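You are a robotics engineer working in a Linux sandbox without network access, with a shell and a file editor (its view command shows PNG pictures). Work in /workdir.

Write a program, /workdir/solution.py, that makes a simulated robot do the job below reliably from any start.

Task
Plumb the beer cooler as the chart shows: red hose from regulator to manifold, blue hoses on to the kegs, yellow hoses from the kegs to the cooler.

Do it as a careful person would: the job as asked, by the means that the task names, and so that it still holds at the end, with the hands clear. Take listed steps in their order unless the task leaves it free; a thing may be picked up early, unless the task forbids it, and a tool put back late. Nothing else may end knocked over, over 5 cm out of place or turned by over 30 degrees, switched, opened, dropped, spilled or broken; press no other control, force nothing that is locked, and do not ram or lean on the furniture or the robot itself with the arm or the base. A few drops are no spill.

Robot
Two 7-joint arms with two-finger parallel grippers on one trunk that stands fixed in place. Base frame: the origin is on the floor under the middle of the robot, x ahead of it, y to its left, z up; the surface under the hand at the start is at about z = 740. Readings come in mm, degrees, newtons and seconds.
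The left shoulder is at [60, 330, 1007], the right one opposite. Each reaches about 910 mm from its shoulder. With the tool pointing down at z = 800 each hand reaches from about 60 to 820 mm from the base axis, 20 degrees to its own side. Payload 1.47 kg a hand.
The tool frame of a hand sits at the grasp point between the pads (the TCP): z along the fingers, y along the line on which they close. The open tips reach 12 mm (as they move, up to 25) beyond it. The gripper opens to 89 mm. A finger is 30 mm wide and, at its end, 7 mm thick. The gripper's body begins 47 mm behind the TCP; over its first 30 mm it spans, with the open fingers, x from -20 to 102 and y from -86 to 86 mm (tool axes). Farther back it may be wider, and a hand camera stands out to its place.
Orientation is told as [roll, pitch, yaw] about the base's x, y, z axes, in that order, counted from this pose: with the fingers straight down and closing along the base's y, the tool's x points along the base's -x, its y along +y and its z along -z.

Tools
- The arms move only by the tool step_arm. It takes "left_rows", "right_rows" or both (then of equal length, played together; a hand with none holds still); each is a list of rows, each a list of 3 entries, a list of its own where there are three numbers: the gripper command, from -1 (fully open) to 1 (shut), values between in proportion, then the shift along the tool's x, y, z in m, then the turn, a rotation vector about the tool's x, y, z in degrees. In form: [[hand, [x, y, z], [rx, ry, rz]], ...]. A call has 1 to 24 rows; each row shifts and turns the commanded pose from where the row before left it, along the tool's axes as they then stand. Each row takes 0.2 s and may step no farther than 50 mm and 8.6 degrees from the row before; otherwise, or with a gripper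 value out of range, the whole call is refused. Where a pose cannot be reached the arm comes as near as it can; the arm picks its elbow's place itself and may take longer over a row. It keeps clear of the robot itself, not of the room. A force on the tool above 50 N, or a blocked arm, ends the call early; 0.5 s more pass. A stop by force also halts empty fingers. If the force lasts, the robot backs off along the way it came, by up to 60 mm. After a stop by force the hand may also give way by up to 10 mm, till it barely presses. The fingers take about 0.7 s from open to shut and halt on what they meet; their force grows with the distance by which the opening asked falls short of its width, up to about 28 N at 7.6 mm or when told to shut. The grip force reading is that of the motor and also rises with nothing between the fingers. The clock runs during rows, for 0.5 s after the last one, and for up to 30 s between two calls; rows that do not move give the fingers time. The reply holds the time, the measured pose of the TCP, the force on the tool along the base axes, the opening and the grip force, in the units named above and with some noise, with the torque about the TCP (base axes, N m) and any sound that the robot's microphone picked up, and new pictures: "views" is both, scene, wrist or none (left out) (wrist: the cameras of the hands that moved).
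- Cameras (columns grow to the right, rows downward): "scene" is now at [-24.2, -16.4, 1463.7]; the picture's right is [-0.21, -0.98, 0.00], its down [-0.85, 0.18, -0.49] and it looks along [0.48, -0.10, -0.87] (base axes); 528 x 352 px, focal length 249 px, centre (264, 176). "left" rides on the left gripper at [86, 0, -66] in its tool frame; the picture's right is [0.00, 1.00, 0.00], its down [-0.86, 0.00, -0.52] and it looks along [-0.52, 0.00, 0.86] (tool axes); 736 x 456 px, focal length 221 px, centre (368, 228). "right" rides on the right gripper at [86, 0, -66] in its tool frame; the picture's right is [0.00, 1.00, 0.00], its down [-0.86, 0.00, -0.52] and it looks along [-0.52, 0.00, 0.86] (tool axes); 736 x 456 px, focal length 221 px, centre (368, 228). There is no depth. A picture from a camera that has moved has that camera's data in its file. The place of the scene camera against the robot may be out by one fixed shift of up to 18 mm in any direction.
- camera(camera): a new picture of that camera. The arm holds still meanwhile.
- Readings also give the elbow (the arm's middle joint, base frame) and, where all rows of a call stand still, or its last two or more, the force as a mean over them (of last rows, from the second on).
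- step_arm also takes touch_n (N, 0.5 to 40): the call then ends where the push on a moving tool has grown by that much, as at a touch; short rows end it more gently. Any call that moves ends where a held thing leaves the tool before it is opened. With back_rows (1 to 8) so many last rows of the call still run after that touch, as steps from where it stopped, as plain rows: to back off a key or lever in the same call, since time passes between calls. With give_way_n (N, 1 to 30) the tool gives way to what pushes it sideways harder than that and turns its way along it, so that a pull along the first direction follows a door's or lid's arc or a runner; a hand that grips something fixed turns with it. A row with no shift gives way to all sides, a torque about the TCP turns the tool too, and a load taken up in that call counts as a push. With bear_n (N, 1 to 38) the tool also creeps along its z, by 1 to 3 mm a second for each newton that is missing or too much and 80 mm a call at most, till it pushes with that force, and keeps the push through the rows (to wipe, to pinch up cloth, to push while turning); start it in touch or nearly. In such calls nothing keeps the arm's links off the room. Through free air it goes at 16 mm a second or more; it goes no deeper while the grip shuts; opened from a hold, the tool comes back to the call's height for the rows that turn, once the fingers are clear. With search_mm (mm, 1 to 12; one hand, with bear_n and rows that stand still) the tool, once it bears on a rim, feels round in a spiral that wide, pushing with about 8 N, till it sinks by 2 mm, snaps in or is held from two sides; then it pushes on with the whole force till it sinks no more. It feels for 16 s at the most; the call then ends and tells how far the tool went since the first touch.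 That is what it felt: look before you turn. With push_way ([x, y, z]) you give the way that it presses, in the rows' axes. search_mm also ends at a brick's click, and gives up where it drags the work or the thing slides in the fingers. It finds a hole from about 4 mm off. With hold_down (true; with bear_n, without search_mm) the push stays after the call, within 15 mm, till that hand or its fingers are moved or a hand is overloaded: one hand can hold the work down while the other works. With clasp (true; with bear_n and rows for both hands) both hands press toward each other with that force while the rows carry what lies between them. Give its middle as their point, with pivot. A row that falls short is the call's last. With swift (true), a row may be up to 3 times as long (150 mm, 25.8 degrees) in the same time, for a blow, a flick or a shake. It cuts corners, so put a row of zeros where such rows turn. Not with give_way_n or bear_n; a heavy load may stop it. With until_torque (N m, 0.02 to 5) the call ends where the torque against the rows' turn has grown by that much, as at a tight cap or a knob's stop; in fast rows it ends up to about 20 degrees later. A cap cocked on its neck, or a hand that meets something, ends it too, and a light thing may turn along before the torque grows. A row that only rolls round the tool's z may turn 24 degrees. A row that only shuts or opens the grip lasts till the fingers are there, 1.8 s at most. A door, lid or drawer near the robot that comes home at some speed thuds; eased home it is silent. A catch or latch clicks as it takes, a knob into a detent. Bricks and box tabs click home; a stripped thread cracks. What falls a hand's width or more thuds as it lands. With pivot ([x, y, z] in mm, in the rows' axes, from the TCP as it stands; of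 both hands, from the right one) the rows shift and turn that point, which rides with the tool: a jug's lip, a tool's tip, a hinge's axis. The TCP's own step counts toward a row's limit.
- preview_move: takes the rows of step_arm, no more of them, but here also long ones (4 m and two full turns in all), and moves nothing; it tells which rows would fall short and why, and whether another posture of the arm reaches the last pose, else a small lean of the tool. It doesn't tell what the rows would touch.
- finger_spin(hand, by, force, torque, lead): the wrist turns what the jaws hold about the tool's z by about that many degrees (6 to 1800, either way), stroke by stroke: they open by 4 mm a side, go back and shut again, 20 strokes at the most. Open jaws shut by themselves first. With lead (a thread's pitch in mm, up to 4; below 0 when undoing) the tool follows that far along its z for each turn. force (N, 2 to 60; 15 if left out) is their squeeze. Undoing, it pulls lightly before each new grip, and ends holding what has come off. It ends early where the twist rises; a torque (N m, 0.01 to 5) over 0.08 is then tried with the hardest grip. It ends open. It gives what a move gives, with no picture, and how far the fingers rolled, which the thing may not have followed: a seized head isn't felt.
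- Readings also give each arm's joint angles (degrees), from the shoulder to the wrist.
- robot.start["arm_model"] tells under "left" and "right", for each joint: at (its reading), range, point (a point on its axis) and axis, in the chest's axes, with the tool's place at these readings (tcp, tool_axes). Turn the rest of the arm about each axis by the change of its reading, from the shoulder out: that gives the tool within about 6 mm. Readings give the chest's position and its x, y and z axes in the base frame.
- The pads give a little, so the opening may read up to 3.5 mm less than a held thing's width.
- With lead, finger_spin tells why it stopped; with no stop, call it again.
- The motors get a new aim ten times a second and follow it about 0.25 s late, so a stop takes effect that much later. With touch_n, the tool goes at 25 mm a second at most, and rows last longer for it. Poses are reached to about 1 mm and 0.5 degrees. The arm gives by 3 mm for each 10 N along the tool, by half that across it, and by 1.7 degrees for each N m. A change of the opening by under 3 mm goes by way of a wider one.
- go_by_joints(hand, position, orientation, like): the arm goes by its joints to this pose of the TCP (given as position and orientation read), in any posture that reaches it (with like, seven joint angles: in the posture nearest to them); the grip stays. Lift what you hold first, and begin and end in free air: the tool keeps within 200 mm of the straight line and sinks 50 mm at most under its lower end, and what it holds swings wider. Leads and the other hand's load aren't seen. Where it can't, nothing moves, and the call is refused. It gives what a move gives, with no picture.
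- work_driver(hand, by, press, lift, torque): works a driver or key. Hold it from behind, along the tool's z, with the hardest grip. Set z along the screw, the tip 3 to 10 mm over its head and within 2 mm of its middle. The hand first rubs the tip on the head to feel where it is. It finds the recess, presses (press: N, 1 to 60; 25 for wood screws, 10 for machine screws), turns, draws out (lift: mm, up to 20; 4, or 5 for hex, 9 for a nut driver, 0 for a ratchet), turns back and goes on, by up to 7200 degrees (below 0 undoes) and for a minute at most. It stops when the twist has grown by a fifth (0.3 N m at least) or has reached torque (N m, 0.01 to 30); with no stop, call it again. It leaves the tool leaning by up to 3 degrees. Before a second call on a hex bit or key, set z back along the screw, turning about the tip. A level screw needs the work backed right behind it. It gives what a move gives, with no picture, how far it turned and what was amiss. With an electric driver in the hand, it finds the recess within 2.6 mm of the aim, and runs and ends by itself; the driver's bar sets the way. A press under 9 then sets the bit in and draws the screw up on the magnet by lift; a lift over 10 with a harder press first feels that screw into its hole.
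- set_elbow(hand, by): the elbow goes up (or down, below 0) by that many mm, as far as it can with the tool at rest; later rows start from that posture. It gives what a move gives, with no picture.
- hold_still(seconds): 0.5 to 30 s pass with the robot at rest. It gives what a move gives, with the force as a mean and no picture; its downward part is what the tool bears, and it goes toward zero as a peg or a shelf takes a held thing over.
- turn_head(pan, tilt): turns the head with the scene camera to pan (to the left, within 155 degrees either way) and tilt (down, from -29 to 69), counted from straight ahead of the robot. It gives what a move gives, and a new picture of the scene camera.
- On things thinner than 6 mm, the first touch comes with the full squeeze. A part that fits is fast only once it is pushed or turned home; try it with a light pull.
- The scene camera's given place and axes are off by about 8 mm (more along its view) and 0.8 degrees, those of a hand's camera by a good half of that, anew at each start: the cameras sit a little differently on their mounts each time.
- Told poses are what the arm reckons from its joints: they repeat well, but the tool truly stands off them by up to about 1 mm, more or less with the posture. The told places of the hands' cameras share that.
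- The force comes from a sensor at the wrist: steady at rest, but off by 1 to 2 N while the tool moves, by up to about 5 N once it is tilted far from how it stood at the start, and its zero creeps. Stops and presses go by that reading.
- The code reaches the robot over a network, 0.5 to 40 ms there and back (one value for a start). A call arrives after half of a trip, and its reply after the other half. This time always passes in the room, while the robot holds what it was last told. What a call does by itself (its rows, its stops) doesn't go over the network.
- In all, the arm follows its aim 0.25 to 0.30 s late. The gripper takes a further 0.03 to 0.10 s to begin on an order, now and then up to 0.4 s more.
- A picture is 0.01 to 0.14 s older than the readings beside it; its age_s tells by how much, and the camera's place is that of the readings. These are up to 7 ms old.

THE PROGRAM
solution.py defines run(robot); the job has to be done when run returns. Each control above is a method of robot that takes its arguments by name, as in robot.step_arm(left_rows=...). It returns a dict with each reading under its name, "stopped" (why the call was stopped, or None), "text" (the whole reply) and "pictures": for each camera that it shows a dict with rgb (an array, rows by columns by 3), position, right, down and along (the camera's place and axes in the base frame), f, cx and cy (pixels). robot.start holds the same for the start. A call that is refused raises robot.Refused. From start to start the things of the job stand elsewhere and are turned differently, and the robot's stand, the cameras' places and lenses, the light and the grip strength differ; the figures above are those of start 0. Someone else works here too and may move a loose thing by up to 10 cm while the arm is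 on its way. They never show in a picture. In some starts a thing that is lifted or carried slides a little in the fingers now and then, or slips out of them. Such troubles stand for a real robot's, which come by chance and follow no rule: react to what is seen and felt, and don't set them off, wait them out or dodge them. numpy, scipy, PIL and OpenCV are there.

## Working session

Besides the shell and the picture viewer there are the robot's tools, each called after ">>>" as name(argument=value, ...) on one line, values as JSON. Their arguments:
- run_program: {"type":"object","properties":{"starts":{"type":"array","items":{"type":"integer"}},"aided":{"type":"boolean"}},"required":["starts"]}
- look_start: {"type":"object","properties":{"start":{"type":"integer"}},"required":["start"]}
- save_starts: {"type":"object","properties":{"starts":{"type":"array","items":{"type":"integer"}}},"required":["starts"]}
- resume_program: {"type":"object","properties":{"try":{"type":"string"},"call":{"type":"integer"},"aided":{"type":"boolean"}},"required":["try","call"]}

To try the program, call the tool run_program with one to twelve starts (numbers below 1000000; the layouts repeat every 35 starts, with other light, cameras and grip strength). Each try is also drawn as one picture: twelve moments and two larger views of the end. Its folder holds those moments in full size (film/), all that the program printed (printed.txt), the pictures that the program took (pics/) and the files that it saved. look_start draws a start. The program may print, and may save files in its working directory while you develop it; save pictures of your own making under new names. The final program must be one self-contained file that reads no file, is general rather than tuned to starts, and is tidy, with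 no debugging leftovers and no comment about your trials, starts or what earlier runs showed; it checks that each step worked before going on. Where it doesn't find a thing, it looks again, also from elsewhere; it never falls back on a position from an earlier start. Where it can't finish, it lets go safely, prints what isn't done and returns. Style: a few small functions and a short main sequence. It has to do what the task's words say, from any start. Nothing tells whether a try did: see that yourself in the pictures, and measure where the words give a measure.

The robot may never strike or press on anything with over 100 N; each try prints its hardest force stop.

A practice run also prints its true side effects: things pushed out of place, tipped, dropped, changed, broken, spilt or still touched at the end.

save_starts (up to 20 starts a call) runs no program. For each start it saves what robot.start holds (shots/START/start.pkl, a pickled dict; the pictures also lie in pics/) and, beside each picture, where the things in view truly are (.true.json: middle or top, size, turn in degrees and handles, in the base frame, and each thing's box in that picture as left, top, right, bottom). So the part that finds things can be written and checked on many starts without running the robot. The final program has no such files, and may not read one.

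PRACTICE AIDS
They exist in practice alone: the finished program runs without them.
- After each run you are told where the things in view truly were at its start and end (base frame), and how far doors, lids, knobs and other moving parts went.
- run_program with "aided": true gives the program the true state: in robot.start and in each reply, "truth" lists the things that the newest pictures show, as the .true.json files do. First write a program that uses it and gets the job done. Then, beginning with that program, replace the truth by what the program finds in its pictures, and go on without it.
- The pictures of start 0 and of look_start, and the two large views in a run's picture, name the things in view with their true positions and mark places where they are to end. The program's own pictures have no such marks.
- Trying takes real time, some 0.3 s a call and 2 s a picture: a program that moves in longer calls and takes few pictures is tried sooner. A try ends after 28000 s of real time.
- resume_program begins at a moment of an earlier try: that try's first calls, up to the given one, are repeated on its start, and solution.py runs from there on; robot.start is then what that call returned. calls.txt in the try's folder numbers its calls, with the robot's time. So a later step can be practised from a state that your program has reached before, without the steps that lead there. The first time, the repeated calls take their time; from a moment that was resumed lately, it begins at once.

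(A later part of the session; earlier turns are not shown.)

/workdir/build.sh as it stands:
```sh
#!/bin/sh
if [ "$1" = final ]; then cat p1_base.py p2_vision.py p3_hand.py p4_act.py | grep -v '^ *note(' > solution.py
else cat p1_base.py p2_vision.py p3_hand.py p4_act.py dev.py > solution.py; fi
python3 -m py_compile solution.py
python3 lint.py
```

```bash
cd /workdir && cat p2_vision.py
```

```text
# ---------------------------------------------------------------- pictures

TOOL_IN_CAMERA = inv(np.array([[0, -.856, -.517, 86.4], [1, 0, 0, 0],
                               [0, -.517, .856, -66.4], [0, 0, 0, 1]]))


def tints(rgb):
    """How much each pixel has of each colour, from 0 to 1, whatever the light and the blur."""
    image = rgb.astype(np.float32)
    light = image.min(axis=2)
    r, g, b = np.moveaxis(image / np.median(image[light >= np.quantile(light, .7)], axis=0), 2, 0)
    hues = {"red": r - g - 1.5 * (g - b).clip(0), "blue": np.minimum(b - r, 2.5 * (b - g)),
            "yellow": np.minimum(r, g) - b - (r - 1.4 * g + .4 * b).clip(0),
            "orange": np.minimum(1.2 * (r - 1.3 * g), 3 * (g - b)), "green": np.minimum(g - r, 4 * (g - b))}
    maps, brightness = {}, (np.max([r, g, b], 0) + .25).clip(.8)
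    for name, hue in hues.items():
        tint = cv2.morphologyEx(hue / brightness - .08, cv2.MORPH_CLOSE, np.ones((3, 3)))
        maps[name] = (1.25 * tint / cv2.dilate(tint, np.ones((7, 7))).clip(.25) - .1).clip(0, 1)
    return maps


class Camera:
    """A hand camera at the moment of a picture, with its mounting error taken out."""

    def __init__(self, picture, frame=np.eye(4), mount=np.eye(4)):
        told = np.eye(4)
        told[:3] = np.column_stack([picture[k] for k in ("right", "down", "along", "position")])
        self.picture, self.tool = picture, frame @ told @ TOOL_IN_CAMERA
        self.place, self.inward = place_of(frame @ told @ mount), inv(frame @ told @ mount)

    def pixel_size(self, points):
        return transform(self.inward, points)[..., 2] / self.picture["f"]

    def pixels(self, points):
        local = transform(self.inward, points)
        centre = np.array([self.picture["cx"], self.picture["cy"]]) - .5
        return local[..., :2] / local[..., 2:].clip(1) * self.picture["f"] + centre

    def rays(self, columns, rows):
        local = [columns + .5 - self.picture["cx"], rows + .5 - self.picture["cy"],
                 np.full(len(rows), self.picture["f"])]
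        return np.column_stack(local) @ self.inward[:3, :3]

    def sample(self, image, points, outside=0):
        """The image's values where the points appear in it."""
        pixels = self.pixels(points).clip(-9, 9999).astype(np.float32)
        values = cv2.remap(image, pixels.reshape(-1, *pixels.shape[-2:]), None, cv2.INTER_LINEAR,
                           borderValue=outside)
        return values.reshape(pixels.shape[:-1])

    def uncovered(self, solids, frame=np.eye(4)):
        """A mask that is 0 where the solids appear and 1 elsewhere."""
        mask = np.ones(self.picture["rgb"].shape[:2], np.float32)
        for low, high, radius in solids:
            ring = [radius * pose(turn=(0, 0, yaw))[:3, 0] for yaw in range(0, 360, 20)]
            points = (lattice((low, high, 0))[:, None] + ring).reshape(-1, 3)
            outline = self.pixels(transform(frame, points)).round().astype(np.int32)
            cv2.fillConvexPoly(mask, cv2.convexHull(outline), 0)
        return cv2.erode(mask, np.ones((3, 3)))


class View(Camera):
    """A picture with, for each hose colour, where it shows and where it could be told."""

    def __init__(self, picture, frame, mount, gap):
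        super().__init__(picture, frame, mount)
        self.tint = tints(picture["rgb"])
        free = self.uncovered(gripper_solids(gap)[:8], self.tool)
        free[int(self.pixels(transform(self.tool, (20, 0, -47)))[1]):] = 0
        alike = {"red": ["keg 2"], "blue": [], "yellow": ["keg 1", "regulator"]}
        self.known, self.unhidden, self.shown, self.width = {}, {}, {}, {}
        for colour, names in alike.items():
            other = np.max([self.tint[name] for name in CHART if name != colour], 0)
            shown = np.maximum(np.tanh(5 * cv2.GaussianBlur(self.tint[colour], (0, 0), 1)), .6 * other)
            self.known[colour] = free * self.uncovered([FIXTURES[name] for name in names])
            self.unhidden[colour] = self.known[colour] * (1 - other)
            self.shown[colour] = .75 + self.known[colour] * (shown - .75)
            self.width[colour] = cv2.distanceTransform(np.uint8(self.tint[colour] > .5), cv2.DIST_L2, 5)
        self.open = self.uncovered([solid for name, solid in FIXTURES.items() if name != "chart"])

    def hidden(self, points):
        """1 where the points lie behind or under the equipment."""
        return ((points[..., 0] > -5) | (points[..., 2] < 20)) * (1 - self.sample(self.open, points))

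    def support(self, colour, points):
        """Near 1 where a hose of this colour shows at the points, near 0 where none can be."""
        return np.maximum(self.sample(self.shown[colour], points, .75), .7 * self.hidden(points))

    def radius(self, colour, points):
        """How far this colour reaches all round the points; infinite where that cannot be told."""
        told = (self.sample(self.known[colour], points) > .9) & (self.hidden(points) * (points[..., 2] < 20) < .1)
        return np.where(told, self.sample(self.width[colour], points) * self.pixel_size(points), np.inf)


# ---------------------------------------------------------------- finding the equipment

def dark_spots(rgb):
    """High near small round dark spots, such as the sockets."""
    grey, best = np.log(rgb.max(axis=2).astype(np.float32) + 15), 0
    for size in (1.5, 2.5, 4):
        smooth = cv2.GaussianBlur(grey, (0, 0), size)
        xx, yy, xy = (cv2.Sobel(smooth, -1, *d) * size ** 2 / 4 for d in ((2, 0), (0, 2), (1, 1)))
        best = np.maximum(best, (xx + yy) / 2 - np.hypot((xx - yy) / 2, xy))
    return cv2.GaussianBlur(cv2.dilate((5 * best).clip(0, 1), np.ones((7, 7))), (0, 0), 2)


def rough_rig(pictures):
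    """The equipment's [x, y, z, yaw] in the base frame."""
    marks = {"spots": list(SOCKETS.values()),
             "yellow": [(12, y, z) for y in (-42, 42) for z in (60, 90)] + [(10, 350, 76)],
             "orange": [(12, y, z) for y in (-212, -128) for z in (60, 90)],
             "green": [(50, y, z) for y in (-450, -300) for z in (110, 190)]}
    places = np.stack(np.meshgrid(np.arange(350., 800, 4), np.arange(-300., 300, 4)), -1)
    places = np.insert(places, 2, TABLE_HEIGHT, axis=2).reshape(-1, 1, 3)
    seen = [(Camera(p), dict(tints(p["rgb"]), spots=dark_spots(p["rgb"]))) for p in pictures]
    best, rig = 1.2, None
    for yaw in np.arange(-12, 12.1, 1.5):
        score = sum(camera.sample(maps[name], places + transform(pose(turn=(0, 0, yaw)), points)).mean(1)
                    for camera, maps in seen for name, points in marks.items()) / len(seen)
        if score.max() > best:
            best, rig = score.max(), np.append(places[score.argmax(), 0], yaw)
    if rig is None:
        raise Trouble("the equipment is not in sight")
    return rig


def find_hole(camera, socket, reach):
    """The pixel of the hole within reach mm of where the socket is expected, or None."""
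    def face(half):
        z, y = np.mgrid[-3 * half:3 * half + 1, -3 * half:3 * half + 1] / 3
        return np.stack([0 * y, y, z], -1)
    disc = cv2.GaussianBlur((norm(face(8), axis=-1) > 3.6).astype(np.float32), (0, 0), 2.5)
    patch = camera.sample(camera.picture["rgb"].mean(2, np.float32), face(reach + 8) + socket)
    match = cv2.matchTemplate(patch, disc, cv2.TM_CCOEFF_NORMED)
    if patch.std() < 2 or match[2:-2, 2:-2].max() < max(.8, match.max()):
        return None
    peak = (match - match.max() + .03).clip(0)
    return camera.pixels(socket + np.tensordot(peak, face(reach)) / peak.sum())


def fit_rig(shots, rig):
    """Fits the equipment's place and both camera mounts to the holes in (hand index, picture).

    Returns the base's pose in the equipment's frame and the mounts.
    """
    def unpack(v):
        return inv(pose(v[:3], (0, 0, v[3]))), [pose(m[:3], m[3:]) for m in v[4:].reshape(2, 6)]

    def cameras(v):
        frame, mounts = unpack(v)
        return [Camera(picture, frame, mounts[hand]) for hand, picture in shots]

    def errors(v):
        expected = [camera.pixels(sockets) for camera in cameras(v)]
        return np.concatenate([expected[i][j] - pixel for i, j, pixel in holes] + [.3 * (v - start) / spread])

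    sockets = np.array(list(SOCKETS.values()), float)
    values = start = np.append(rig, np.zeros(12))
    spread = np.array([20, 20, .5, 3] + 2 * [6, 6, 6, .5, .5, .5])
    for reach in (18, 10, 5):
        holes = [(i, j, pixel) for i, camera in enumerate(cameras(values))
                 for j, socket in enumerate(sockets)
                 if (pixel := find_hole(camera, socket, reach)) is not None]
        values = least_squares(errors, values, loss="soft_l1", f_scale=.5).x
    misses = norm(errors(values)[:2 * len(holes)].reshape(-1, 2), axis=1)
    good = [(shots[i][0], j) for (i, j, _), miss in zip(holes, misses) if miss < 1]
    enough = all(sum(hand == side for hand, _ in good) >= 15 for side in (0, 1))
    if not enough or len({j for _, j in good}) < len(sockets):
        raise Trouble("the sockets are not all in sight")
    return unpack(values)


# ---------------------------------------------------------------- finding hoses and plugs

def ridge_rays(view, colour):
    """Downward rays through the middle lines of all that has this colour."""
    width = view.width[colour]
    ridge = (width > 1) & (width > cv2.dilate(width, np.ones((3, 3))) - .3)
    rows, columns = np.nonzero(ridge * view.known[colour])
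    _, spaced = np.unique(rows // 3 * 999 + columns // 3, return_index=True)
    rays = view.rays(columns[spaced], rows[spaced])
    return rays[unit(rays)[:, 2] < -.3]


def ridge_points(view, views, colour):
    """Points [x, y, z, radius] on one view's ridge rays, at the heights where the other views agree."""
    heights, rays = np.arange(3., 215, 2), ridge_rays(view, colour)
    if not len(rays):
        return np.empty((0, 4))
    points = view.place + rays[:, None] * ((heights - view.place[2]) / rays[:, 2:])[..., None]
    radii = np.array([other.radius(colour, points) for other in views])
    known, own = radii < np.inf, view.sample(view.width[colour], points) * view.pixel_size(points)
    agreed = np.where(known, (radii / own.clip(2)).clip(0, 1), .7)
    score = (agreed.mean(0) + agreed.min(0)) / 2 - .1 * (heights / 20).clip(0, 1)
    score[(known.sum(0) < 2) | (points[..., 0] > 120)] = 0
    best = np.arange(len(rays)), score.argmax(1)
    radius = (np.sort(radii, 0)[1][best] - .7).clip(HOSE_RADIUS, BARREL_RADIUS)
    return np.column_stack([points[best], radius])[score[best] > .5]


def hose_cloud(views, colour):
    """Points [x, y, z, radius] along the hoses and plugs of this colour."""
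    cloud = np.vstack([ridge_points(view, views, colour) for view in views])
    cloud = cloud[(distance_to(FIXTURES.values(), cloud[:, :3]) > 2) & (cloud[:, 0] > TABLE_EDGE - 50)]
    return cloud[cKDTree(cloud[:, :3]).query_ball_point(cloud[:, :3], 6, return_length=True) >= 3]


def draw_plugs(view, plugs, rays):
    """For each plug pose, the colour that it would show along the rays, and its surroundings."""
    centre, axis = plugs[:, None, :3, 3] - view.place, plugs[:, None, :3, 0]
    cosine = (axis * rays).sum(-1).clip(-.99, .99)
    sine = np.sqrt(1 - cosine ** 2)
    across = abs((np.cross(centre, axis) * rays).sum(-1)) / sine
    along = (cosine * (centre * rays).sum(-1) - (centre * axis).sum(-1)) / sine ** 2
    blur = 1 + 2 * view.pixel_size(centre + view.place).clip(0)

    def cover(back, front, radius):
        ends = (np.minimum(along - back, front - along) * sine
                + np.sqrt((radius ** 2 - across ** 2).clip(0)) * abs(cosine))
        return (ends / blur + .5).clip(0, 1) * ((radius - across) / blur + .5).clip(0, 1)

    hose, collar = cover(TAIL - 25, TAIL, HOSE_RADIUS), cover(TAIL, BARREL_BACK, 5)
    barrel, pin = cover(BARREL_BACK, BARREL_FRONT, BARREL_RADIUS), cover(BARREL_FRONT, TIP, PIN_RADIUS)
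    from_front = (barrel + (1 - barrel) * hose * (1 - collar)) * (1 - pin)
    from_behind = hose + (1 - hose) * barrel * (1 - collar)
    return (np.where(cosine < 0, from_front, from_behind),
            np.maximum(cover(TAIL - 22, TIP, 7), cover(BARREL_BACK - 5, BARREL_FRONT + 5, 12)))


def plug_rays(view, plugs):
    """For each plug pose, rays from the camera that cover it evenly."""
    along, across = np.mgrid[-48:31:1.5, -12:12.1:1.5].reshape(2, -1, 1)
    centre, axis = plugs[:, None, :3, 3] - view.place, plugs[:, None, :3, 0]
    return unit(centre + along * axis + across * unit(np.cross(centre, axis)))


def compare(view, colour, plugs, rays, others=()):
    """The colour drawn less the colour seen along the rays, and how much each ray counts."""
    drawing, weight = draw_plugs(view, plugs, rays)
    for other in others:
        drawing = 1 - (1 - drawing) * (1 - draw_plugs(view, other.reshape(-1, 4, 4), rays)[0])
    points = view.place + 100 * rays
    weight = weight * np.maximum(view.sample(view.open, points), plugs[:, 2, 3:] > 20)
    return drawing - view.sample(view.tint[colour], points), weight * view.sample(view.unhidden[colour], points)


def misfit(views, colour, plugs, others=(), excess=1):
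    """For each pose, near 0 if the views show a plug there and about 1 if they show nothing.

    With excess 0, more of the colour beside the plug is not held against it.
    """
    plugs = np.array(plugs)
    errors, weights = np.concatenate([compare(view, colour, plugs, plug_rays(view, plugs), others)
                                      for view in views], -1)
    return (2.5 * (weights * errors.clip(-excess) ** 2).sum(1) + 20) / (weights.sum(1) + 20)


def fit_plug(views, colour, guess, others=(), spread=(20, 20, 20, 10, 60)):
    """The plug pose that matches the views, near the guess by [x, y, z, pitch, yaw] of spread."""
    values, steps, over_table = np.zeros(5), np.diag([.3, .3, .3, 1, 1]), guess[0, 3] > TABLE_EDGE
    for _ in range(12):
        trials = np.vstack([values, values + steps])
        plugs = np.array([guess @ pose(v[:3], (0, *v[3:])) for v in trials])
        errors, weights = np.concatenate([compare(view, colour, plugs, plug_rays(view, plugs[:1]), others)
                                          for view in views], -1)
        sunk = (BARREL_RADIUS - plugs[:, 2, 3:] - plugs[:, 2, :1] * (BARREL_BACK, BARREL_FRONT)).clip(0)
        now, *nudged = np.hstack([errors * np.sqrt(weights[0]), trials / spread, sunk * over_table])
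        change = np.linalg.lstsq((nudged - now).T / steps.diagonal(), -now, rcond=None)[0]
        values += change
        if norm(change / steps.diagonal()) < .15:
            break
    return guess @ pose(values[:3], (0, *values[3:]))


def upright(place, axis):
    """The pose without roll whose x lies along the axis."""
    return pose(place, (0, -np.degrees(np.arcsin(unit(axis)[2])), bearing(axis)))


def home_pose(socket):
    return pose(np.subtract(SOCKETS[socket], (BARREL_FRONT, 0, 0)))


def core(plug):
    """Points along the axis of a plug's barrel."""
    return transform(plug, [(x, 0, 0) for x in range(-12, 13, 4)])


def balls(plug):
    """A plug's collar, barrel and pin as balls [x, y, z, radius]."""
    parts = {5: (-22, -17), BARREL_RADIUS: (-9, -4.5, 0, 4.5, 9), PIN_RADIUS: (18, 22, 26)}
    return np.array([(*transform(plug, (x, 0, 0)), radius) for radius, places in parts.items() for x in places])


def overlap(plug, others):
    own = balls(plug)
    return any((own[:, 3:] + other[:, 3] - cdist(own[:, :3], other[:, :3])).max() > 6
               for other in map(balls, others))


def fit_group(views, colour, plugs):
    """Fits one plug, or two that touch: the misfit of the worse one and their poses."""
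    for _ in range(len(plugs) ** 2):
        plugs = [*plugs[1:], fit_plug(views, colour, plugs[0], plugs[1:])]
    error = misfit(views, colour, plugs, [np.array(plugs[::-1])] if plugs[1:] else []).max()
    return error + overlap(plugs[0], plugs[1:]), plugs


def thick_places(views, colour, cloud):
    """Places, in the cloud or on the table, where this colour is thicker than a hose."""
    table = np.stack(np.mgrid[TABLE_EDGE - 50:100:2, -500:520:2, BARREL_RADIUS:BARREL_RADIUS + 1], -1)[:, :, 0]
    radii = np.nan_to_num([view.radius(colour, table) for view in views], posinf=0)
    on_table = np.dstack([table, np.sort(radii, 0)[-2].clip(0, 8.5) - .7]).reshape(-1, 4)
    points, places = np.vstack([cloud, on_table]), []
    for point in sorted(points[points[:, 3] > 5.3], key=lambda point: -point[3]):
        if len(places) < 30 and all(norm(point[:3] - place) > 8 for place in places):
            places.append(point[:3])
    return places


def plug_candidates(views, colour, cloud):
    """Single plugs fitted at the thick places, and pairs where one fits poorly."""
    turns = np.array([pose(turn=(0, pitch, yaw)) for pitch in (0, -30, 30, 60) for yaw in range(0, 360, 24)])
    fits = []
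    for place in thick_places(views, colour, cloud):
        guesses = pose(place) @ turns
        fits.append(fit_group(views, colour, [guesses[misfit(views, colour, guesses).argmin()]]))
        if .16 < fits[-1][0] < .6:
            twins = np.array([guesses @ pose((0, side * BARREL_RADIUS, 0)) for side in (-1, 1)])
            fits += [fit_group(views, colour, twins[:, i])
                     for i in misfit(views, colour, twins[0], twins[1:]).argsort()[:4]]
    return [plug for error, plugs in sorted(fits, key=lambda fit: fit[0]) if error < .36 for plug in plugs]


def find_plugs(views, colour, cloud, seated):
    """The poses of the plugs of this colour other than the seated ones, the clearest first."""
    plugs = list(seated)
    for plug in plug_candidates(views, colour, cloud):
        if len(plugs) < len(sockets_of(colour)) and not overlap(plug, plugs):
            plugs.append(plug)
    for i in range(len(seated), len(plugs)):
        plugs[i] = settled(views, colour, plugs[i], beside(plugs[i], plugs))
    return plugs[len(seated):]


def settled(views, colour, plug, others):
    """The plug's pose: the way round that has a hose behind it, and flat on the table if that fits too."""
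    ways = [fit_plug(views, colour, plug @ pose(turn=(0, 0, yaw)), others) for yaw in (0, 180)]
    costs = 60 * misfit(views, colour, ways, others) + [trace(views, colour, way)[1][0] for way in ways]
    place, axis = ways[costs.argmin()][:3, [3, 0]].T
    flat = upright((*place[:2], BARREL_RADIUS), axis * (1, 1, 0))
    poses = [fit_plug(views, colour, flat, others, spread=(20, 20, .01, .01, 60)), upright(place, axis)]
    return poses[np.argmin(misfit(views, colour, poses, others) + (0, .03))]


def beside(plug, plugs):
    return [other for other in plugs if 5 < apart(plug, other) < 60]


def sockets_of(colour):
    return [socket for line in CHART[colour] for socket in line]


def best_of_each_branch(points, headings, costs):
    """The indices of the ends worth following: cheap ones, no two alike, not too many in one place."""
    order = costs.argsort()
    cells = (points + 9 * headings) // 3 @ (1, 1e3, 1e6) + points // 6 @ (1e9, 1e11, 1e13)
    order = order[np.sort(np.unique(cells[order], return_index=True)[1])]
    places = points[order] // 30 @ (1, 1e3, 0)
    grouped = places.argsort(kind="stable")
    rivals = np.arange(len(order)) - np.searchsorted(places[grouped], places[grouped])
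    return order[np.sort(grouped[np.argsort(costs[order[grouped]] + rivals / 20)[:1000]])]


def trace(views, colour, plug, share=.5):
    """Follows a share of the hose from a plug by beam search: the paths, best first, and their costs.

    The hose may bend sharply only near its middle.
    """
    step, length = 6, HOSE_LENGTH[colour]
    paths, costs = transform(plug, [[(TAIL + step, 0, 0), (TAIL, 0, 0)]]), np.zeros(1)
    for gone in np.arange(0, share * length, step):
        heading = unit(paths[:, -1] - paths[:, -2])[:, None]
        options = unit(heading + RANDOM.normal(size=(len(paths), 16, 3)) * np.linspace(0, .35, 16)[:, None])
        points = paths[:, -1:] + step * options
        gaps = 1 - np.array([view.support(colour, points) for view in views])
        bends = np.interp(abs(gone - length / 2), (30, 80), (2, 10)) * np.square(options - heading).sum(-1)
        sunk = .1 * (HOSE_RADIUS - points[..., 2]).clip(0, 3)
        total = (costs[:, None] + gaps.mean(0) + gaps.max(0) ** 2 + bends + sunk).ravel()
        keep = best_of_each_branch(points.reshape(-1, 3), options.reshape(-1, 3), total)
        paths = np.concatenate([paths[keep // 16], points.reshape(-1, 1, 3)[keep]], 1)
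        costs = total[keep]
    return paths, costs


def join(half, other):
    """The cost and the path of the best hose that two traced halves make, if possible on separate strands."""
    (paths, costs), (other_paths, other_costs) = half, other
    total = (costs[:, None] + other_costs + cdist(paths[:, -1], other_paths[:, -1]) / 6
             + cdist(paths[:, -1] - paths[:, -2], other_paths[:, -2] - other_paths[:, -1]) / 3)
    spread = np.min([cdist(paths[:, -10, :2], other_paths[:, k, :2]) for k in range(-16, -3)], 0)
    i, j = np.unravel_index((total - spread.clip(6, 14)).argmin(), total.shape)
    return total.min(), np.vstack([paths[i], other_paths[j, -2::-1]])


def tangents(path):
    return unit(np.gradient(path, axis=0) * (1, 1, 0))


def fine_heights(views, colour, path):
    """The heights along the path of a hose that lies on the table or on other hoses."""
    levels, sideways = np.arange(0, 24, .5), np.cross(tangents(path), (0, 0, 1))
    ground = (path * (1, 1, 0))[:, None] + sideways[:, None] * np.arange(-4, 4.1, .5)[:, None]
    points = ground[:, :, None] + levels[:, None] * (0, 0, 1)
    match = sum(view.sample(cv2.GaussianBlur(view.tint[colour], (0, 0), 1.2), points) for view in views)
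    return levels[cv2.GaussianBlur(match.max(1), (1, 17), 3).argmax(1)]


def layer_of(views, colour, leg, other):
    """-1 if the leg of a hose passes under the other hose, 1 if only over it, 0 if they do not cross."""
    i, j = np.nonzero(cdist(leg, other, w=(1, 1, .02)) < 4.5)
    across = abs(np.cross(tangents(leg)[i], tangents(other)[j])[:, 2]) > .3
    steps = (fine_heights(views, colour, leg)[i] - fine_heights(views, colour, other)[j])[across]
    return -1 if any(steps < -2) else int(any(steps > 2))
```

```bash
cd /workdir && ./build.sh final && ls runs | tail -20 && cat s.sh && cat dev.py | head -80
```

```text
024_start106
024_start111
024_start115
024_start119
024_start126
024_start134
024_start152
024_start93
024_start96
025_start107
025_start121
025_start124
025_start129
025_start133
025_start139
025_start141
025_start146
025_start154
025_start169
026_start90
#!/bin/sh
# s.sh RUN k : compact log of the action in survey k
python3 seg.py $1 $2 | sed -n '/^==/,/TROUBLE [a-z]* /p' | sed 's/STOP row [0-9]* ([a-z]* hand)//; s/; the commanded.*//; s/it sank and bears.*/sank/; s/, / /g' | cut -c1-170 | tail -${3:-30}


# ================= dev wrapper (not in the final file)
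import pickle as _pk, time as _tm, traceback as _tb
np.set_printoptions(precision=2, suppress=True, linewidth=200)
_LOG = open('log.txt', 'w'); _S = {'n': 0, 't': 0, 'truth': None, 'k': 0}
def _f(x):
    if isinstance(x, np.ndarray) and x.shape == (4, 4) and np.allclose(x[3], [0, 0, 0, 1]):
        m = x @ np.diag([-1, 1, -1, 1]) if x[2, 2] < 0 else x
        return '<%.1f %.1f %.1f|%.1f %.1f %.1f>' % (*x[:3, 3], *Rotation.from_matrix(m[:3, :3]).as_euler('xyz', degrees=True))
    if isinstance(x, np.ndarray): return str(x.round(2).tolist()) if x.size <= 40 else 'array%s' % (x.shape,)
    if isinstance(x, (list, tuple, set)): return '[' + ' '.join(_f(i) for i in x) + ']'
    if isinstance(x, Hand): return x.side
    if isinstance(x, Camera): return 'V%s' % x.picture.get('n')
    if isinstance(x, dict): return 'pic' if 'rgb' in x else '{' + ' '.join(f'{k}:{_f(v)}' for k, v in x.items()) + '}'
    if isinstance(x, (float, np.floating)): return '%.2f' % x
    return str(x)
def note(*a): print(' '.join(_f(x) for x in a), file=_LOG, flush=True)
class _Robot:
    def __init__(s, r): s.r = r; s.start = r.start; s.Refused = r.Refused
    def __getattr__(s, name):
        def call(**k):
            _S['n'] += 1
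            try: r = getattr(s.r, name)(**k)
            except s.r.Refused as e: note('   #%d' % _S['n'], name, 'REFUSED', e); raise
            side = k.get('hand') or ('left' if 'left_rows' in k else 'right'); rows = k.get(side + '_rows', [])
            for p in (r.get('pictures') or {}).values(): p['n'] = _S['n']; p['gap'] = r.get(side + '_finger_gap'); p['truth'] = r.get('truth')
            if r.get('pictures'): _S['truth'] = r.get('truth')
            _S['t'] = r.get('time', _S['t'])
            if name == 'preview_move': note('   #%d' % _S['n'], 'preview', side, r['text'][:230])
            elif side + '_position' in r:
                note('   #%d' % _S['n'], 't%.0f' % _S['t'], side[0].upper(), name if name != 'step_arm' else len(rows), *[f'{a}' for a in k if a in ('touch_n', 'bear_n', 'search_mm', 'views')],
                     _S.get('frame', np.eye(4)) @ tool(r[side + '_position'], r[side + '_orientation']), 'F', np.array(r[side + '_wrist_force']), 'gap', str(r[side + '_finger_gap']),
                     'J', np.array(r[side + '_joint angles'])[[0, 2, 6]].astype(int), *(['HEARD', r['heard']] if r.get('heard') else []), *(['STOP', r['stopped'][:110]] if r.get('stopped') else []),
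                     *[v for a, v in r.items() if a.startswith('the ')], *(['SHORT'] if 'short' in r['text'] else []))
            return r
        return call
def _trace(name):
    g = globals()[name]
    def w(*a, **k):
        t = _tm.process_time()
        if name == 'carry_out': note('==', a[1], a[0].colour, a[3].job.socket, {plug_in: 'INSERT', lay_aside: 'DRAG'}[a[2]], *a[3][1:], a[4][-1])
        if name == 'lay_down': note('lay_down')
        try: r = g(*a, **k)
        except Trouble as e:
            if name == 'plug_in': note('!! TROUBLE', e)
            raise
        if name == 'fit_rig':
            _pk.dump((a, r), open('cal.pkl', 'wb'))
            if r is not None: _S['frame'] = r[0]; note('rig', inv(r[0]), r[1])
        elif name == 'find_plugs':
            note('SURVEY', a[1], a[0])
            tr = {tuple(t['centre']) for v in a[0] for t in v.picture['truth'] or [] if t['name'] == a[1] + ' hose plug'}
            T = transform(_S['frame'], np.array(list(tr)).reshape(-1, 3))
            for p in r: note(' plug', a[1], p, 'mis', misfit(a[0], a[1], [p])[0], *(['err', transform(p, (2, 0, 0)) - T[norm(T - transform(p, (2, 0, 0)), axis=1).argmin()]] if tr else []))
            for q in T:
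                if all(norm(q - place_of(p)) > 8 for p in r + a[3]): note(' MISSED', q)
        elif name == 'plan': note(name, 'cpu %.1f' % (_tm.process_time() - t))
        return r
    globals()[name] = w
for _n in 'fit_rig find_plugs plan'.split():
    if _n in globals(): _trace(_n)
_look = Hand.look; _VIEWS = []
def _look2(s):
    v = _look(s); _VIEWS.append(dict({k: x for k, x in v.picture.items() if k != 'rgb'}, side=s.side, frame=s.frame, mount=s.mount)); return v
Hand.look = _look2
_run = run
def run(robot):
    try: _run(_Robot(robot))
    except Exception: note(_tb.format_exc()); print(_tb.format_exc()[-600:])
    _pk.dump(_VIEWS, open('views.pkl', 'wb'))
```

```bash
cd /workdir && for r in 025_start129 025_start154; do echo == $r; grep -n "STOP" runs/$r/log.txt | grep -v "search_mm" | cut -c1-200 | sed 's/STOP row/ST/; s/; the comm.*//' | head -30; done
```

```text
== 025_start129
270:   #204 t519 R 22 touch_n <-196.2 35.3 61.0|-0.5 -0.5 111.7> F [3.2, 0.4, 0.2] gap 8.1 J [-79, 136, 112] STOP stopped in row 14 (right hand): the force on the tool changed by as much as was asked;
388:   #285 t750 R 6 touch_n <-221.6 -182.1 31.9|0.1 0.1 -45.5> F [-1.0, -0.8, 2.0] gap 21.8 J [-76, 95, -48] STOP stopped in row 6 (right hand): the force on the tool changed by as much as was asked;
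417:   #303 t817 R 6 touch_n <-222.1 -181.5 32.0|-0.1 0.1 -45.7> F [-0.8, -0.5, 1.4] gap 21.8 J [-75, 94, -47] STOP stopped in row 6 (right hand): the force on the tool changed by as much as was asked
452:   #323 t885 R 6 touch_n <-198.6 -162.6 30.7|0.0 -8.0 136.7> F [0.2, 0.6, 2.0] gap 21.5 J [77, -48, 70] STOP stopped in row 6 (right hand): the force on the tool changed by as much as was asked; t
532:   #381 t1077 R 17 touch_n <-193.6 -157.4 56.8|0.0 -0.3 79.2> F [3.7, -1.1, 1.2] gap 5.5 J [57, -24, 143] STOP stopped in row 7 (right hand): the force on the tool changed by as much as was asked;
533:   #382 t1078 R 6 touch_n <-188.6 -154.6 40.9|-0.2 -0.9 79.0> F [3.6, -0.4, 1.9] gap 5.5 J [58, -25, 141] STOP stopped in row 6 (right hand): the force on the tool changed by as much as was asked;
564:   #403 t1140 R 23 touch_n <-181.4 -149.9 158.2|0.2 0.1 -101.0> F [3.4, -5.2, -2.6] gap 24.1 J [-82, 122, -8] STOP stopped in row 15 (right hand): the force on the tool changed by as much as was a
565:   #404 t1147 R 24 touch_n <-192.0 -192.8 64.5|0.7 0.9 -101.2> F [0.3, 1.1, 1.2] gap 19.6 J [-88, 108, -8] STOP stopped in row 15 (right hand): the force on the tool changed by as much as was aske
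596:   #424 t1217 R 6 touch_n <-168.4 -28.4 35.2|-13.9 0.0 80.7> F [-0.4, -1.3, 3.1] gap 28.1 J [69, -18, 176] STOP stopped in row 6 (right hand): the force on the tool changed by as much as was asked
625:   #442 t1278 R 6 touch_n <-185.1 -163.8 29.5|-0.2 -0.3 66.8> F [2.8, 0.8, 3.5] gap 21.1 J [-109, 140, 154] STOP stopped in row 6 (right hand): the force on the tool changed by as much as was aske
654:   #460 t1329 R 6 touch_n <-168.8 -28.4 34.6|14.0 0.2 -99.0> F [-0.1, -0.8, 3.1] gap 28.1 J [-72, 125, -20] STOP stopped in row 6 (right hand): the force on the tool changed by as much as was aske
688:   #483 t1411 R 11 touch_n <-198.7 -170.2 57.1|-0.2 -0.4 90.4> F [4.0, -1.2, 1.0] gap 5.5 J [54, -23, 132] STOP stopped in row 6 (right hand): the force on the tool changed by as much as was asked
689:   #484 t1413 R 6 touch_n <-193.6 -166.9 39.3|-0.4 -1.0 90.0> F [4.0, -0.1, 2.2] gap 5.5 J [55, -24, 129] STOP stopped in row 6 (right hand): the force on the tool changed by as much as was asked;
691:   #486 t1422 R 22 touch_n <-193.5 -169.7 170.6|-0.5 -0.9 90.1> F [5.4, -1.7, -2.0] gap 18.5 J [51, -18, 132] STOP stopped in row 16 (right hand): the force on the tool changed by as much as was a
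692:   #487 t1428 R 24 touch_n <-189.3 -123.3 77.9|-0.3 -0.9 90.0> F [5.0, -2.1, 1.4] gap 18.5 J [55, -16, 133] STOP stopped in row 15 (right hand): the force on the tool changed by as much as was ask
693:   #488 t1430 R 24 touch_n <-188.2 -112.4 78.8|-0.3 -1.3 90.3> F [5.7, -5.0, 0.6] gap 18.5 J [55, -15, 133] STOP stopped in row 3 (right hand): the force on the tool changed by as much as was aske
828:   #569 t1650 R 7 touch_n <-218.7 -331.7 28.6|13.8 0.2 68.2> F [-0.1, 0.0, 0.8] gap 15.9 J [-113, 96, 149] STOP stopped in row 7 (right hand): the force on the tool changed by as much as was asked
883:   #595 t1713 R 6 touch_n <-163.0 -335.0 28.4|0.1 8.6 84.8> F [-0.2, 0.4, 0.6] gap 15.9 J [-133, 131, 128] STOP stopped in row 6 (right hand): the force on the tool changed by as much as was asked
== 025_start154
354:   #253 t674 L 6 touch_n <-190.5 -13.6 30.6|0.2 0.0 -85.4> F [-0.2, -0.5, 2.4] gap 28.0 J [-65, 111, 102] STOP stopped in row 6 (left hand): the force on the tool changed by as much as was asked; 
424:   #300 t850 L 6 touch_n <-184.3 68.7 25.3|-0.2 -0.4 88.9> F [0.1, -0.2, -0.3] gap 11.9 J [-40, 69, -25] STOP stopped in row 6 (left hand): the force on the tool changed by as much as was asked; t
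595:   #415 t1203 R 6 touch_n <-111.7 -319.3 26.3|0.1 -0.1 136.5> F [0.0, 0.1, 0.9] gap 19.9 J [-52, 57, 73] STOP stopped in row 6 (right hand): the force on the tool changed by as much as was asked; 
669:   #468 t1362 R 16 touch_n <-196.2 -177.4 61.8|-20.6 0.0 118.1> F [4.9, -0.5, 1.8] gap 8.0 J [-4, 52, 68] STOP stopped in row 7 (right hand): the force on the tool changed by as much as was asked;
670:   #469 t1365 R 7 touch_n <-190.2 -175.1 46.6|-21.1 -0.3 117.9> F [4.7, 0.6, 2.4] gap 8.0 J [-22, 56, 103] STOP stopped in row 6 (right hand): the force on the tool changed by as much as was asked
672:   #471 t1374 R 21 touch_n <-201.9 -182.5 189.3|-20.7 -0.3 118.0> F [4.2, -2.3, -2.0] gap 17.1 J [32, 3, 97] STOP stopped in row 17 (right hand): the force on the tool changed by as much as was as
673:   #472 t1380 R 24 touch_n <-207.4 -161.3 83.9|-21.8 -0.1 117.3> F [5.0, -2.6, 1.0] gap 17.5 J [21, 18, 107] STOP stopped in row 14 (right hand): the force on the tool changed by as much as was as
674:   #473 t1381 R 24 touch_n <-208.9 -158.0 82.6|-21.6 0.1 117.3> F [6.4, -4.4, 0.6] gap 17.8 J [20, 19, 108] STOP stopped in row 2 (right hand): the force on the tool changed by as much as was aske
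740:   #518 t1509 R 22 touch_n <-173.1 -295.1 59.1|0.2 -0.2 -82.7> F [3.4, 1.3, 0.7] gap 5.2 J [-102, 113, -61] STOP stopped in row 10 (right hand): the force on the tool changed by as much as was ask
```

```bash
cd /workdir && cat sub.py && cat x_post.py | head -40 && sed -n 686,697p runs/025_start129/log.txt | cut -c1-150 && sed -n 668,678p runs/025_start154/log.txt | cut -c1-150; sed -n 482,487p runs/025_start129/calls.txt | cut -c1-150
```

```text
def sub(f,a,b,n=1):
    s=open(f).read(); assert s.count(a)==n,(f,a,s.count(a)); open(f,'w').write(s.replace(a,b))
def fn(f,name,new):
    """replace a top-level function or a method (name with its indent)"""
    import re
    s=open(f).read(); ind=name[:len(name)-len(name.lstrip())]
    m=re.search(r'^%sdef %s\(.*?(?=\n\n\n|\n\n%sdef |\n?\Z)'%(ind,name.strip(),ind if ind else 'XX'),s,re.S|re.M); assert m,name
    open(f,'w').write(s[:m.start()]+new.strip('\n')+s[m.end():])

def run(robot):
    h=Hand(robot,'left'); r=Hand(robot,'right'); r.park(); out=open('log.txt','w'); last={}
    rd=h.read
    def read(x): last.update(x); rd(x)
    h.read=read; h.park(); h.reframe(pose((0,0,-740)),np.eye(4))
    for like in ([52,-79,-42,136,-46,112,22],[-128,79,138,136,-46,112,22],[16,-52,-33,140,-26,87,-4],[-9,-43,-17,141,-12,81,-20]):
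        print(like,file=out)
        for seq in ([(530,310,995,0,180),(405,360,995,15,180),(405,120,995,15,180),(540,50,995,0,180)],
                    [(270,-55,840,0,83),(270,-75,790,0,83),(385,-146,980,0,180),(440,-146,980,0,180)],
                    [(400,110,840,0,122),(400,110,790,0,122),(480,350,930,0,180),(520,350,850,0,180)],
                    [(500,110,840,0,111),(500,110,790,0,111),(480,0,960,0,30),(520,-50,980,0,0)],
                    [(300,150,840,0,-100),(300,150,790,0,-100),(480,0,960,0,180),(560,-20,980,0,180)]):
            row=[]
            try:
                h.read(robot.go_by_joints(hand='left',position=[290,480,1030],orientation=[0,0,180],like=like)); row.append(int(last['left_joint angles'][0]))
                for i,(x,y,z,p,w) in enumerate(seq):
                    (h.move if i else h.travel)(tool((x,y,z-740),(0,p,w))); j=np.array(last['left_joint angles']).astype(int); row.append(j[[0,1,2,6]].tolist())
                row.append(np.array(last['left_elbow']).astype(int))
                h.move(raised(h.aim,290))
            except Exception as e: row+=[str(e)[:60],np.array(last['left_joint angles']).astype(int)]
            with suppress(Trouble): h.travel(tool((290,480,290),(0,0,180)))
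            print('  ',*row,file=out,flush=True)
   #481 t1404 R 1 <-106.4 -205.9 25.4|-0.4 -0.1 56.0> F [-0.8, 0.3, 0.4] gap 5.5 J [47, -26, 141]
   #482 t1410 R 24 touch_n <-186.1 -177.1 55.1|-0.3 0.3 83.7> F [0.0, -0.1, 0.0] gap 5.5 J [53, -24, 136]
   #483 t1411 R 11 touch_n <-198.7 -170.2 57.1|-0.2 -0.4 90.4> F [4.0, -1.2, 1.0] gap 5.5 J [54, -23, 132] STOP stopped in row 6 (right hand): the for
   #484 t1413 R 6 touch_n <-193.6 -166.9 39.3|-0.4 -1.0 90.0> F [4.0, -0.1, 2.2] gap 5.5 J [55, -24, 129] STOP stopped in row 6 (right hand): the forc
   #485 t1415 R 1 <-189.1 -165.6 42.2|-0.5 -1.1 90.2> F [5.9, -2.0, 2.7] gap 18.5 J [55, -24, 129]
   #486 t1422 R 22 touch_n <-193.5 -169.7 170.6|-0.5 -0.9 90.1> F [5.4, -1.7, -2.0] gap 18.5 J [51, -18, 132] STOP stopped in row 16 (right hand): the
   #487 t1428 R 24 touch_n <-189.3 -123.3 77.9|-0.3 -0.9 90.0> F [5.0, -2.1, 1.4] gap 18.5 J [55, -16, 133] STOP stopped in row 15 (right hand): the f
   #488 t1430 R 24 touch_n <-188.2 -112.4 78.8|-0.3 -1.3 90.3> F [5.7, -5.0, 0.6] gap 18.5 J [55, -15, 133] STOP stopped in row 3 (right hand): the fo
   #489 t1433 R 17 <-213.9 -478.3 290.3|0.3 0.2 -180.0> F [-0.4, 0.0, 0.3] gap 19.6 J [54, -41, 24]
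   #490 t1438 R go_by_joints <-208.7 -480.6 290.3|-0.2 0.0 -179.9> F [-0.1, -0.3, 0.3] gap 19.6 J [-126, 137, 23]
   #491 t1441 R 8 <-70.1 -349.5 254.4|0.1 0.1 -179.9> F [0.1, -0.9, 0.3] gap 0.0 J [-99, 120, 38]
   #492 t1442 R 1 views <-70.4 -349.6 254.5|0.1 0.2 -179.9> F [-0.1, -0.5, 0.1] gap 0.0 J [-99, 121, 38]
   #467 t1360 R 24 touch_n <-179.0 -170.2 56.5|-19.7 -0.2 114.2> F [1.1, -1.0, 0.2] gap 8.0 J [-43, 92, 54]
   #468 t1362 R 16 touch_n <-196.2 -177.4 61.8|-20.6 0.0 118.1> F [4.9, -0.5, 1.8] gap 8.0 J [-4, 52, 68] STOP stopped in row 7 (right hand): the forc
   #469 t1365 R 7 touch_n <-190.2 -175.1 46.6|-21.1 -0.3 117.9> F [4.7, 0.6, 2.4] gap 8.0 J [-22, 56, 103] STOP stopped in row 6 (right hand): the for
   #470 t1366 R 1 <-187.5 -173.7 48.4|-21.5 -0.4 117.8> F [5.7, 0.8, 2.9] gap 16.4 J [-23, 57, 103]
   #471 t1374 R 21 touch_n <-201.9 -182.5 189.3|-20.7 -0.3 118.0> F [4.2, -2.3, -2.0] gap 17.1 J [32, 3, 97] STOP stopped in row 17 (right hand): the 
   #472 t1380 R 24 touch_n <-207.4 -161.3 83.9|-21.8 -0.1 117.3> F [5.0, -2.6, 1.0] gap 17.5 J [21, 18, 107] STOP stopped in row 14 (right hand): the 
   #473 t1381 R 24 touch_n <-208.9 -158.0 82.6|-21.6 0.1 117.3> F [6.4, -4.4, 0.6] gap 17.8 J [20, 19, 108] STOP stopped in row 2 (right hand): the fo
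   #474 t1385 R 15 <-256.3 -531.5 287.7|-0.6 -0.5 -179.4> F [0.4, 0.4, 0.2] gap 17.5 J [31, -40, 5]
   #475 t1389 R go_by_joints <-259.9 -530.8 290.9|-0.2 0.1 -179.9> F [0.1, 0.4, 0.7] gap 17.5 J [-126, 137, 23]
   #476 t1392 R 10 <-68.9 -283.0 253.3|0.3 -0.2 179.6> F [0.4, 0.1, 0.2] gap 0.0 J [-77, 109, 45]
   #477 t1393 R 1 views <-69.1 -283.3 253.2|0.2 -0.2 179.6> F [0.5, 0.1, 0.3] gap 0.0 J [-77, 109, 45]
482 1409.8 s step_arm
483 1411.4 s step_arm
484 1413.2 s step_arm
485 1415.0 s step_arm
486 1421.5 s step_arm
487 1428.0 s step_arm
```

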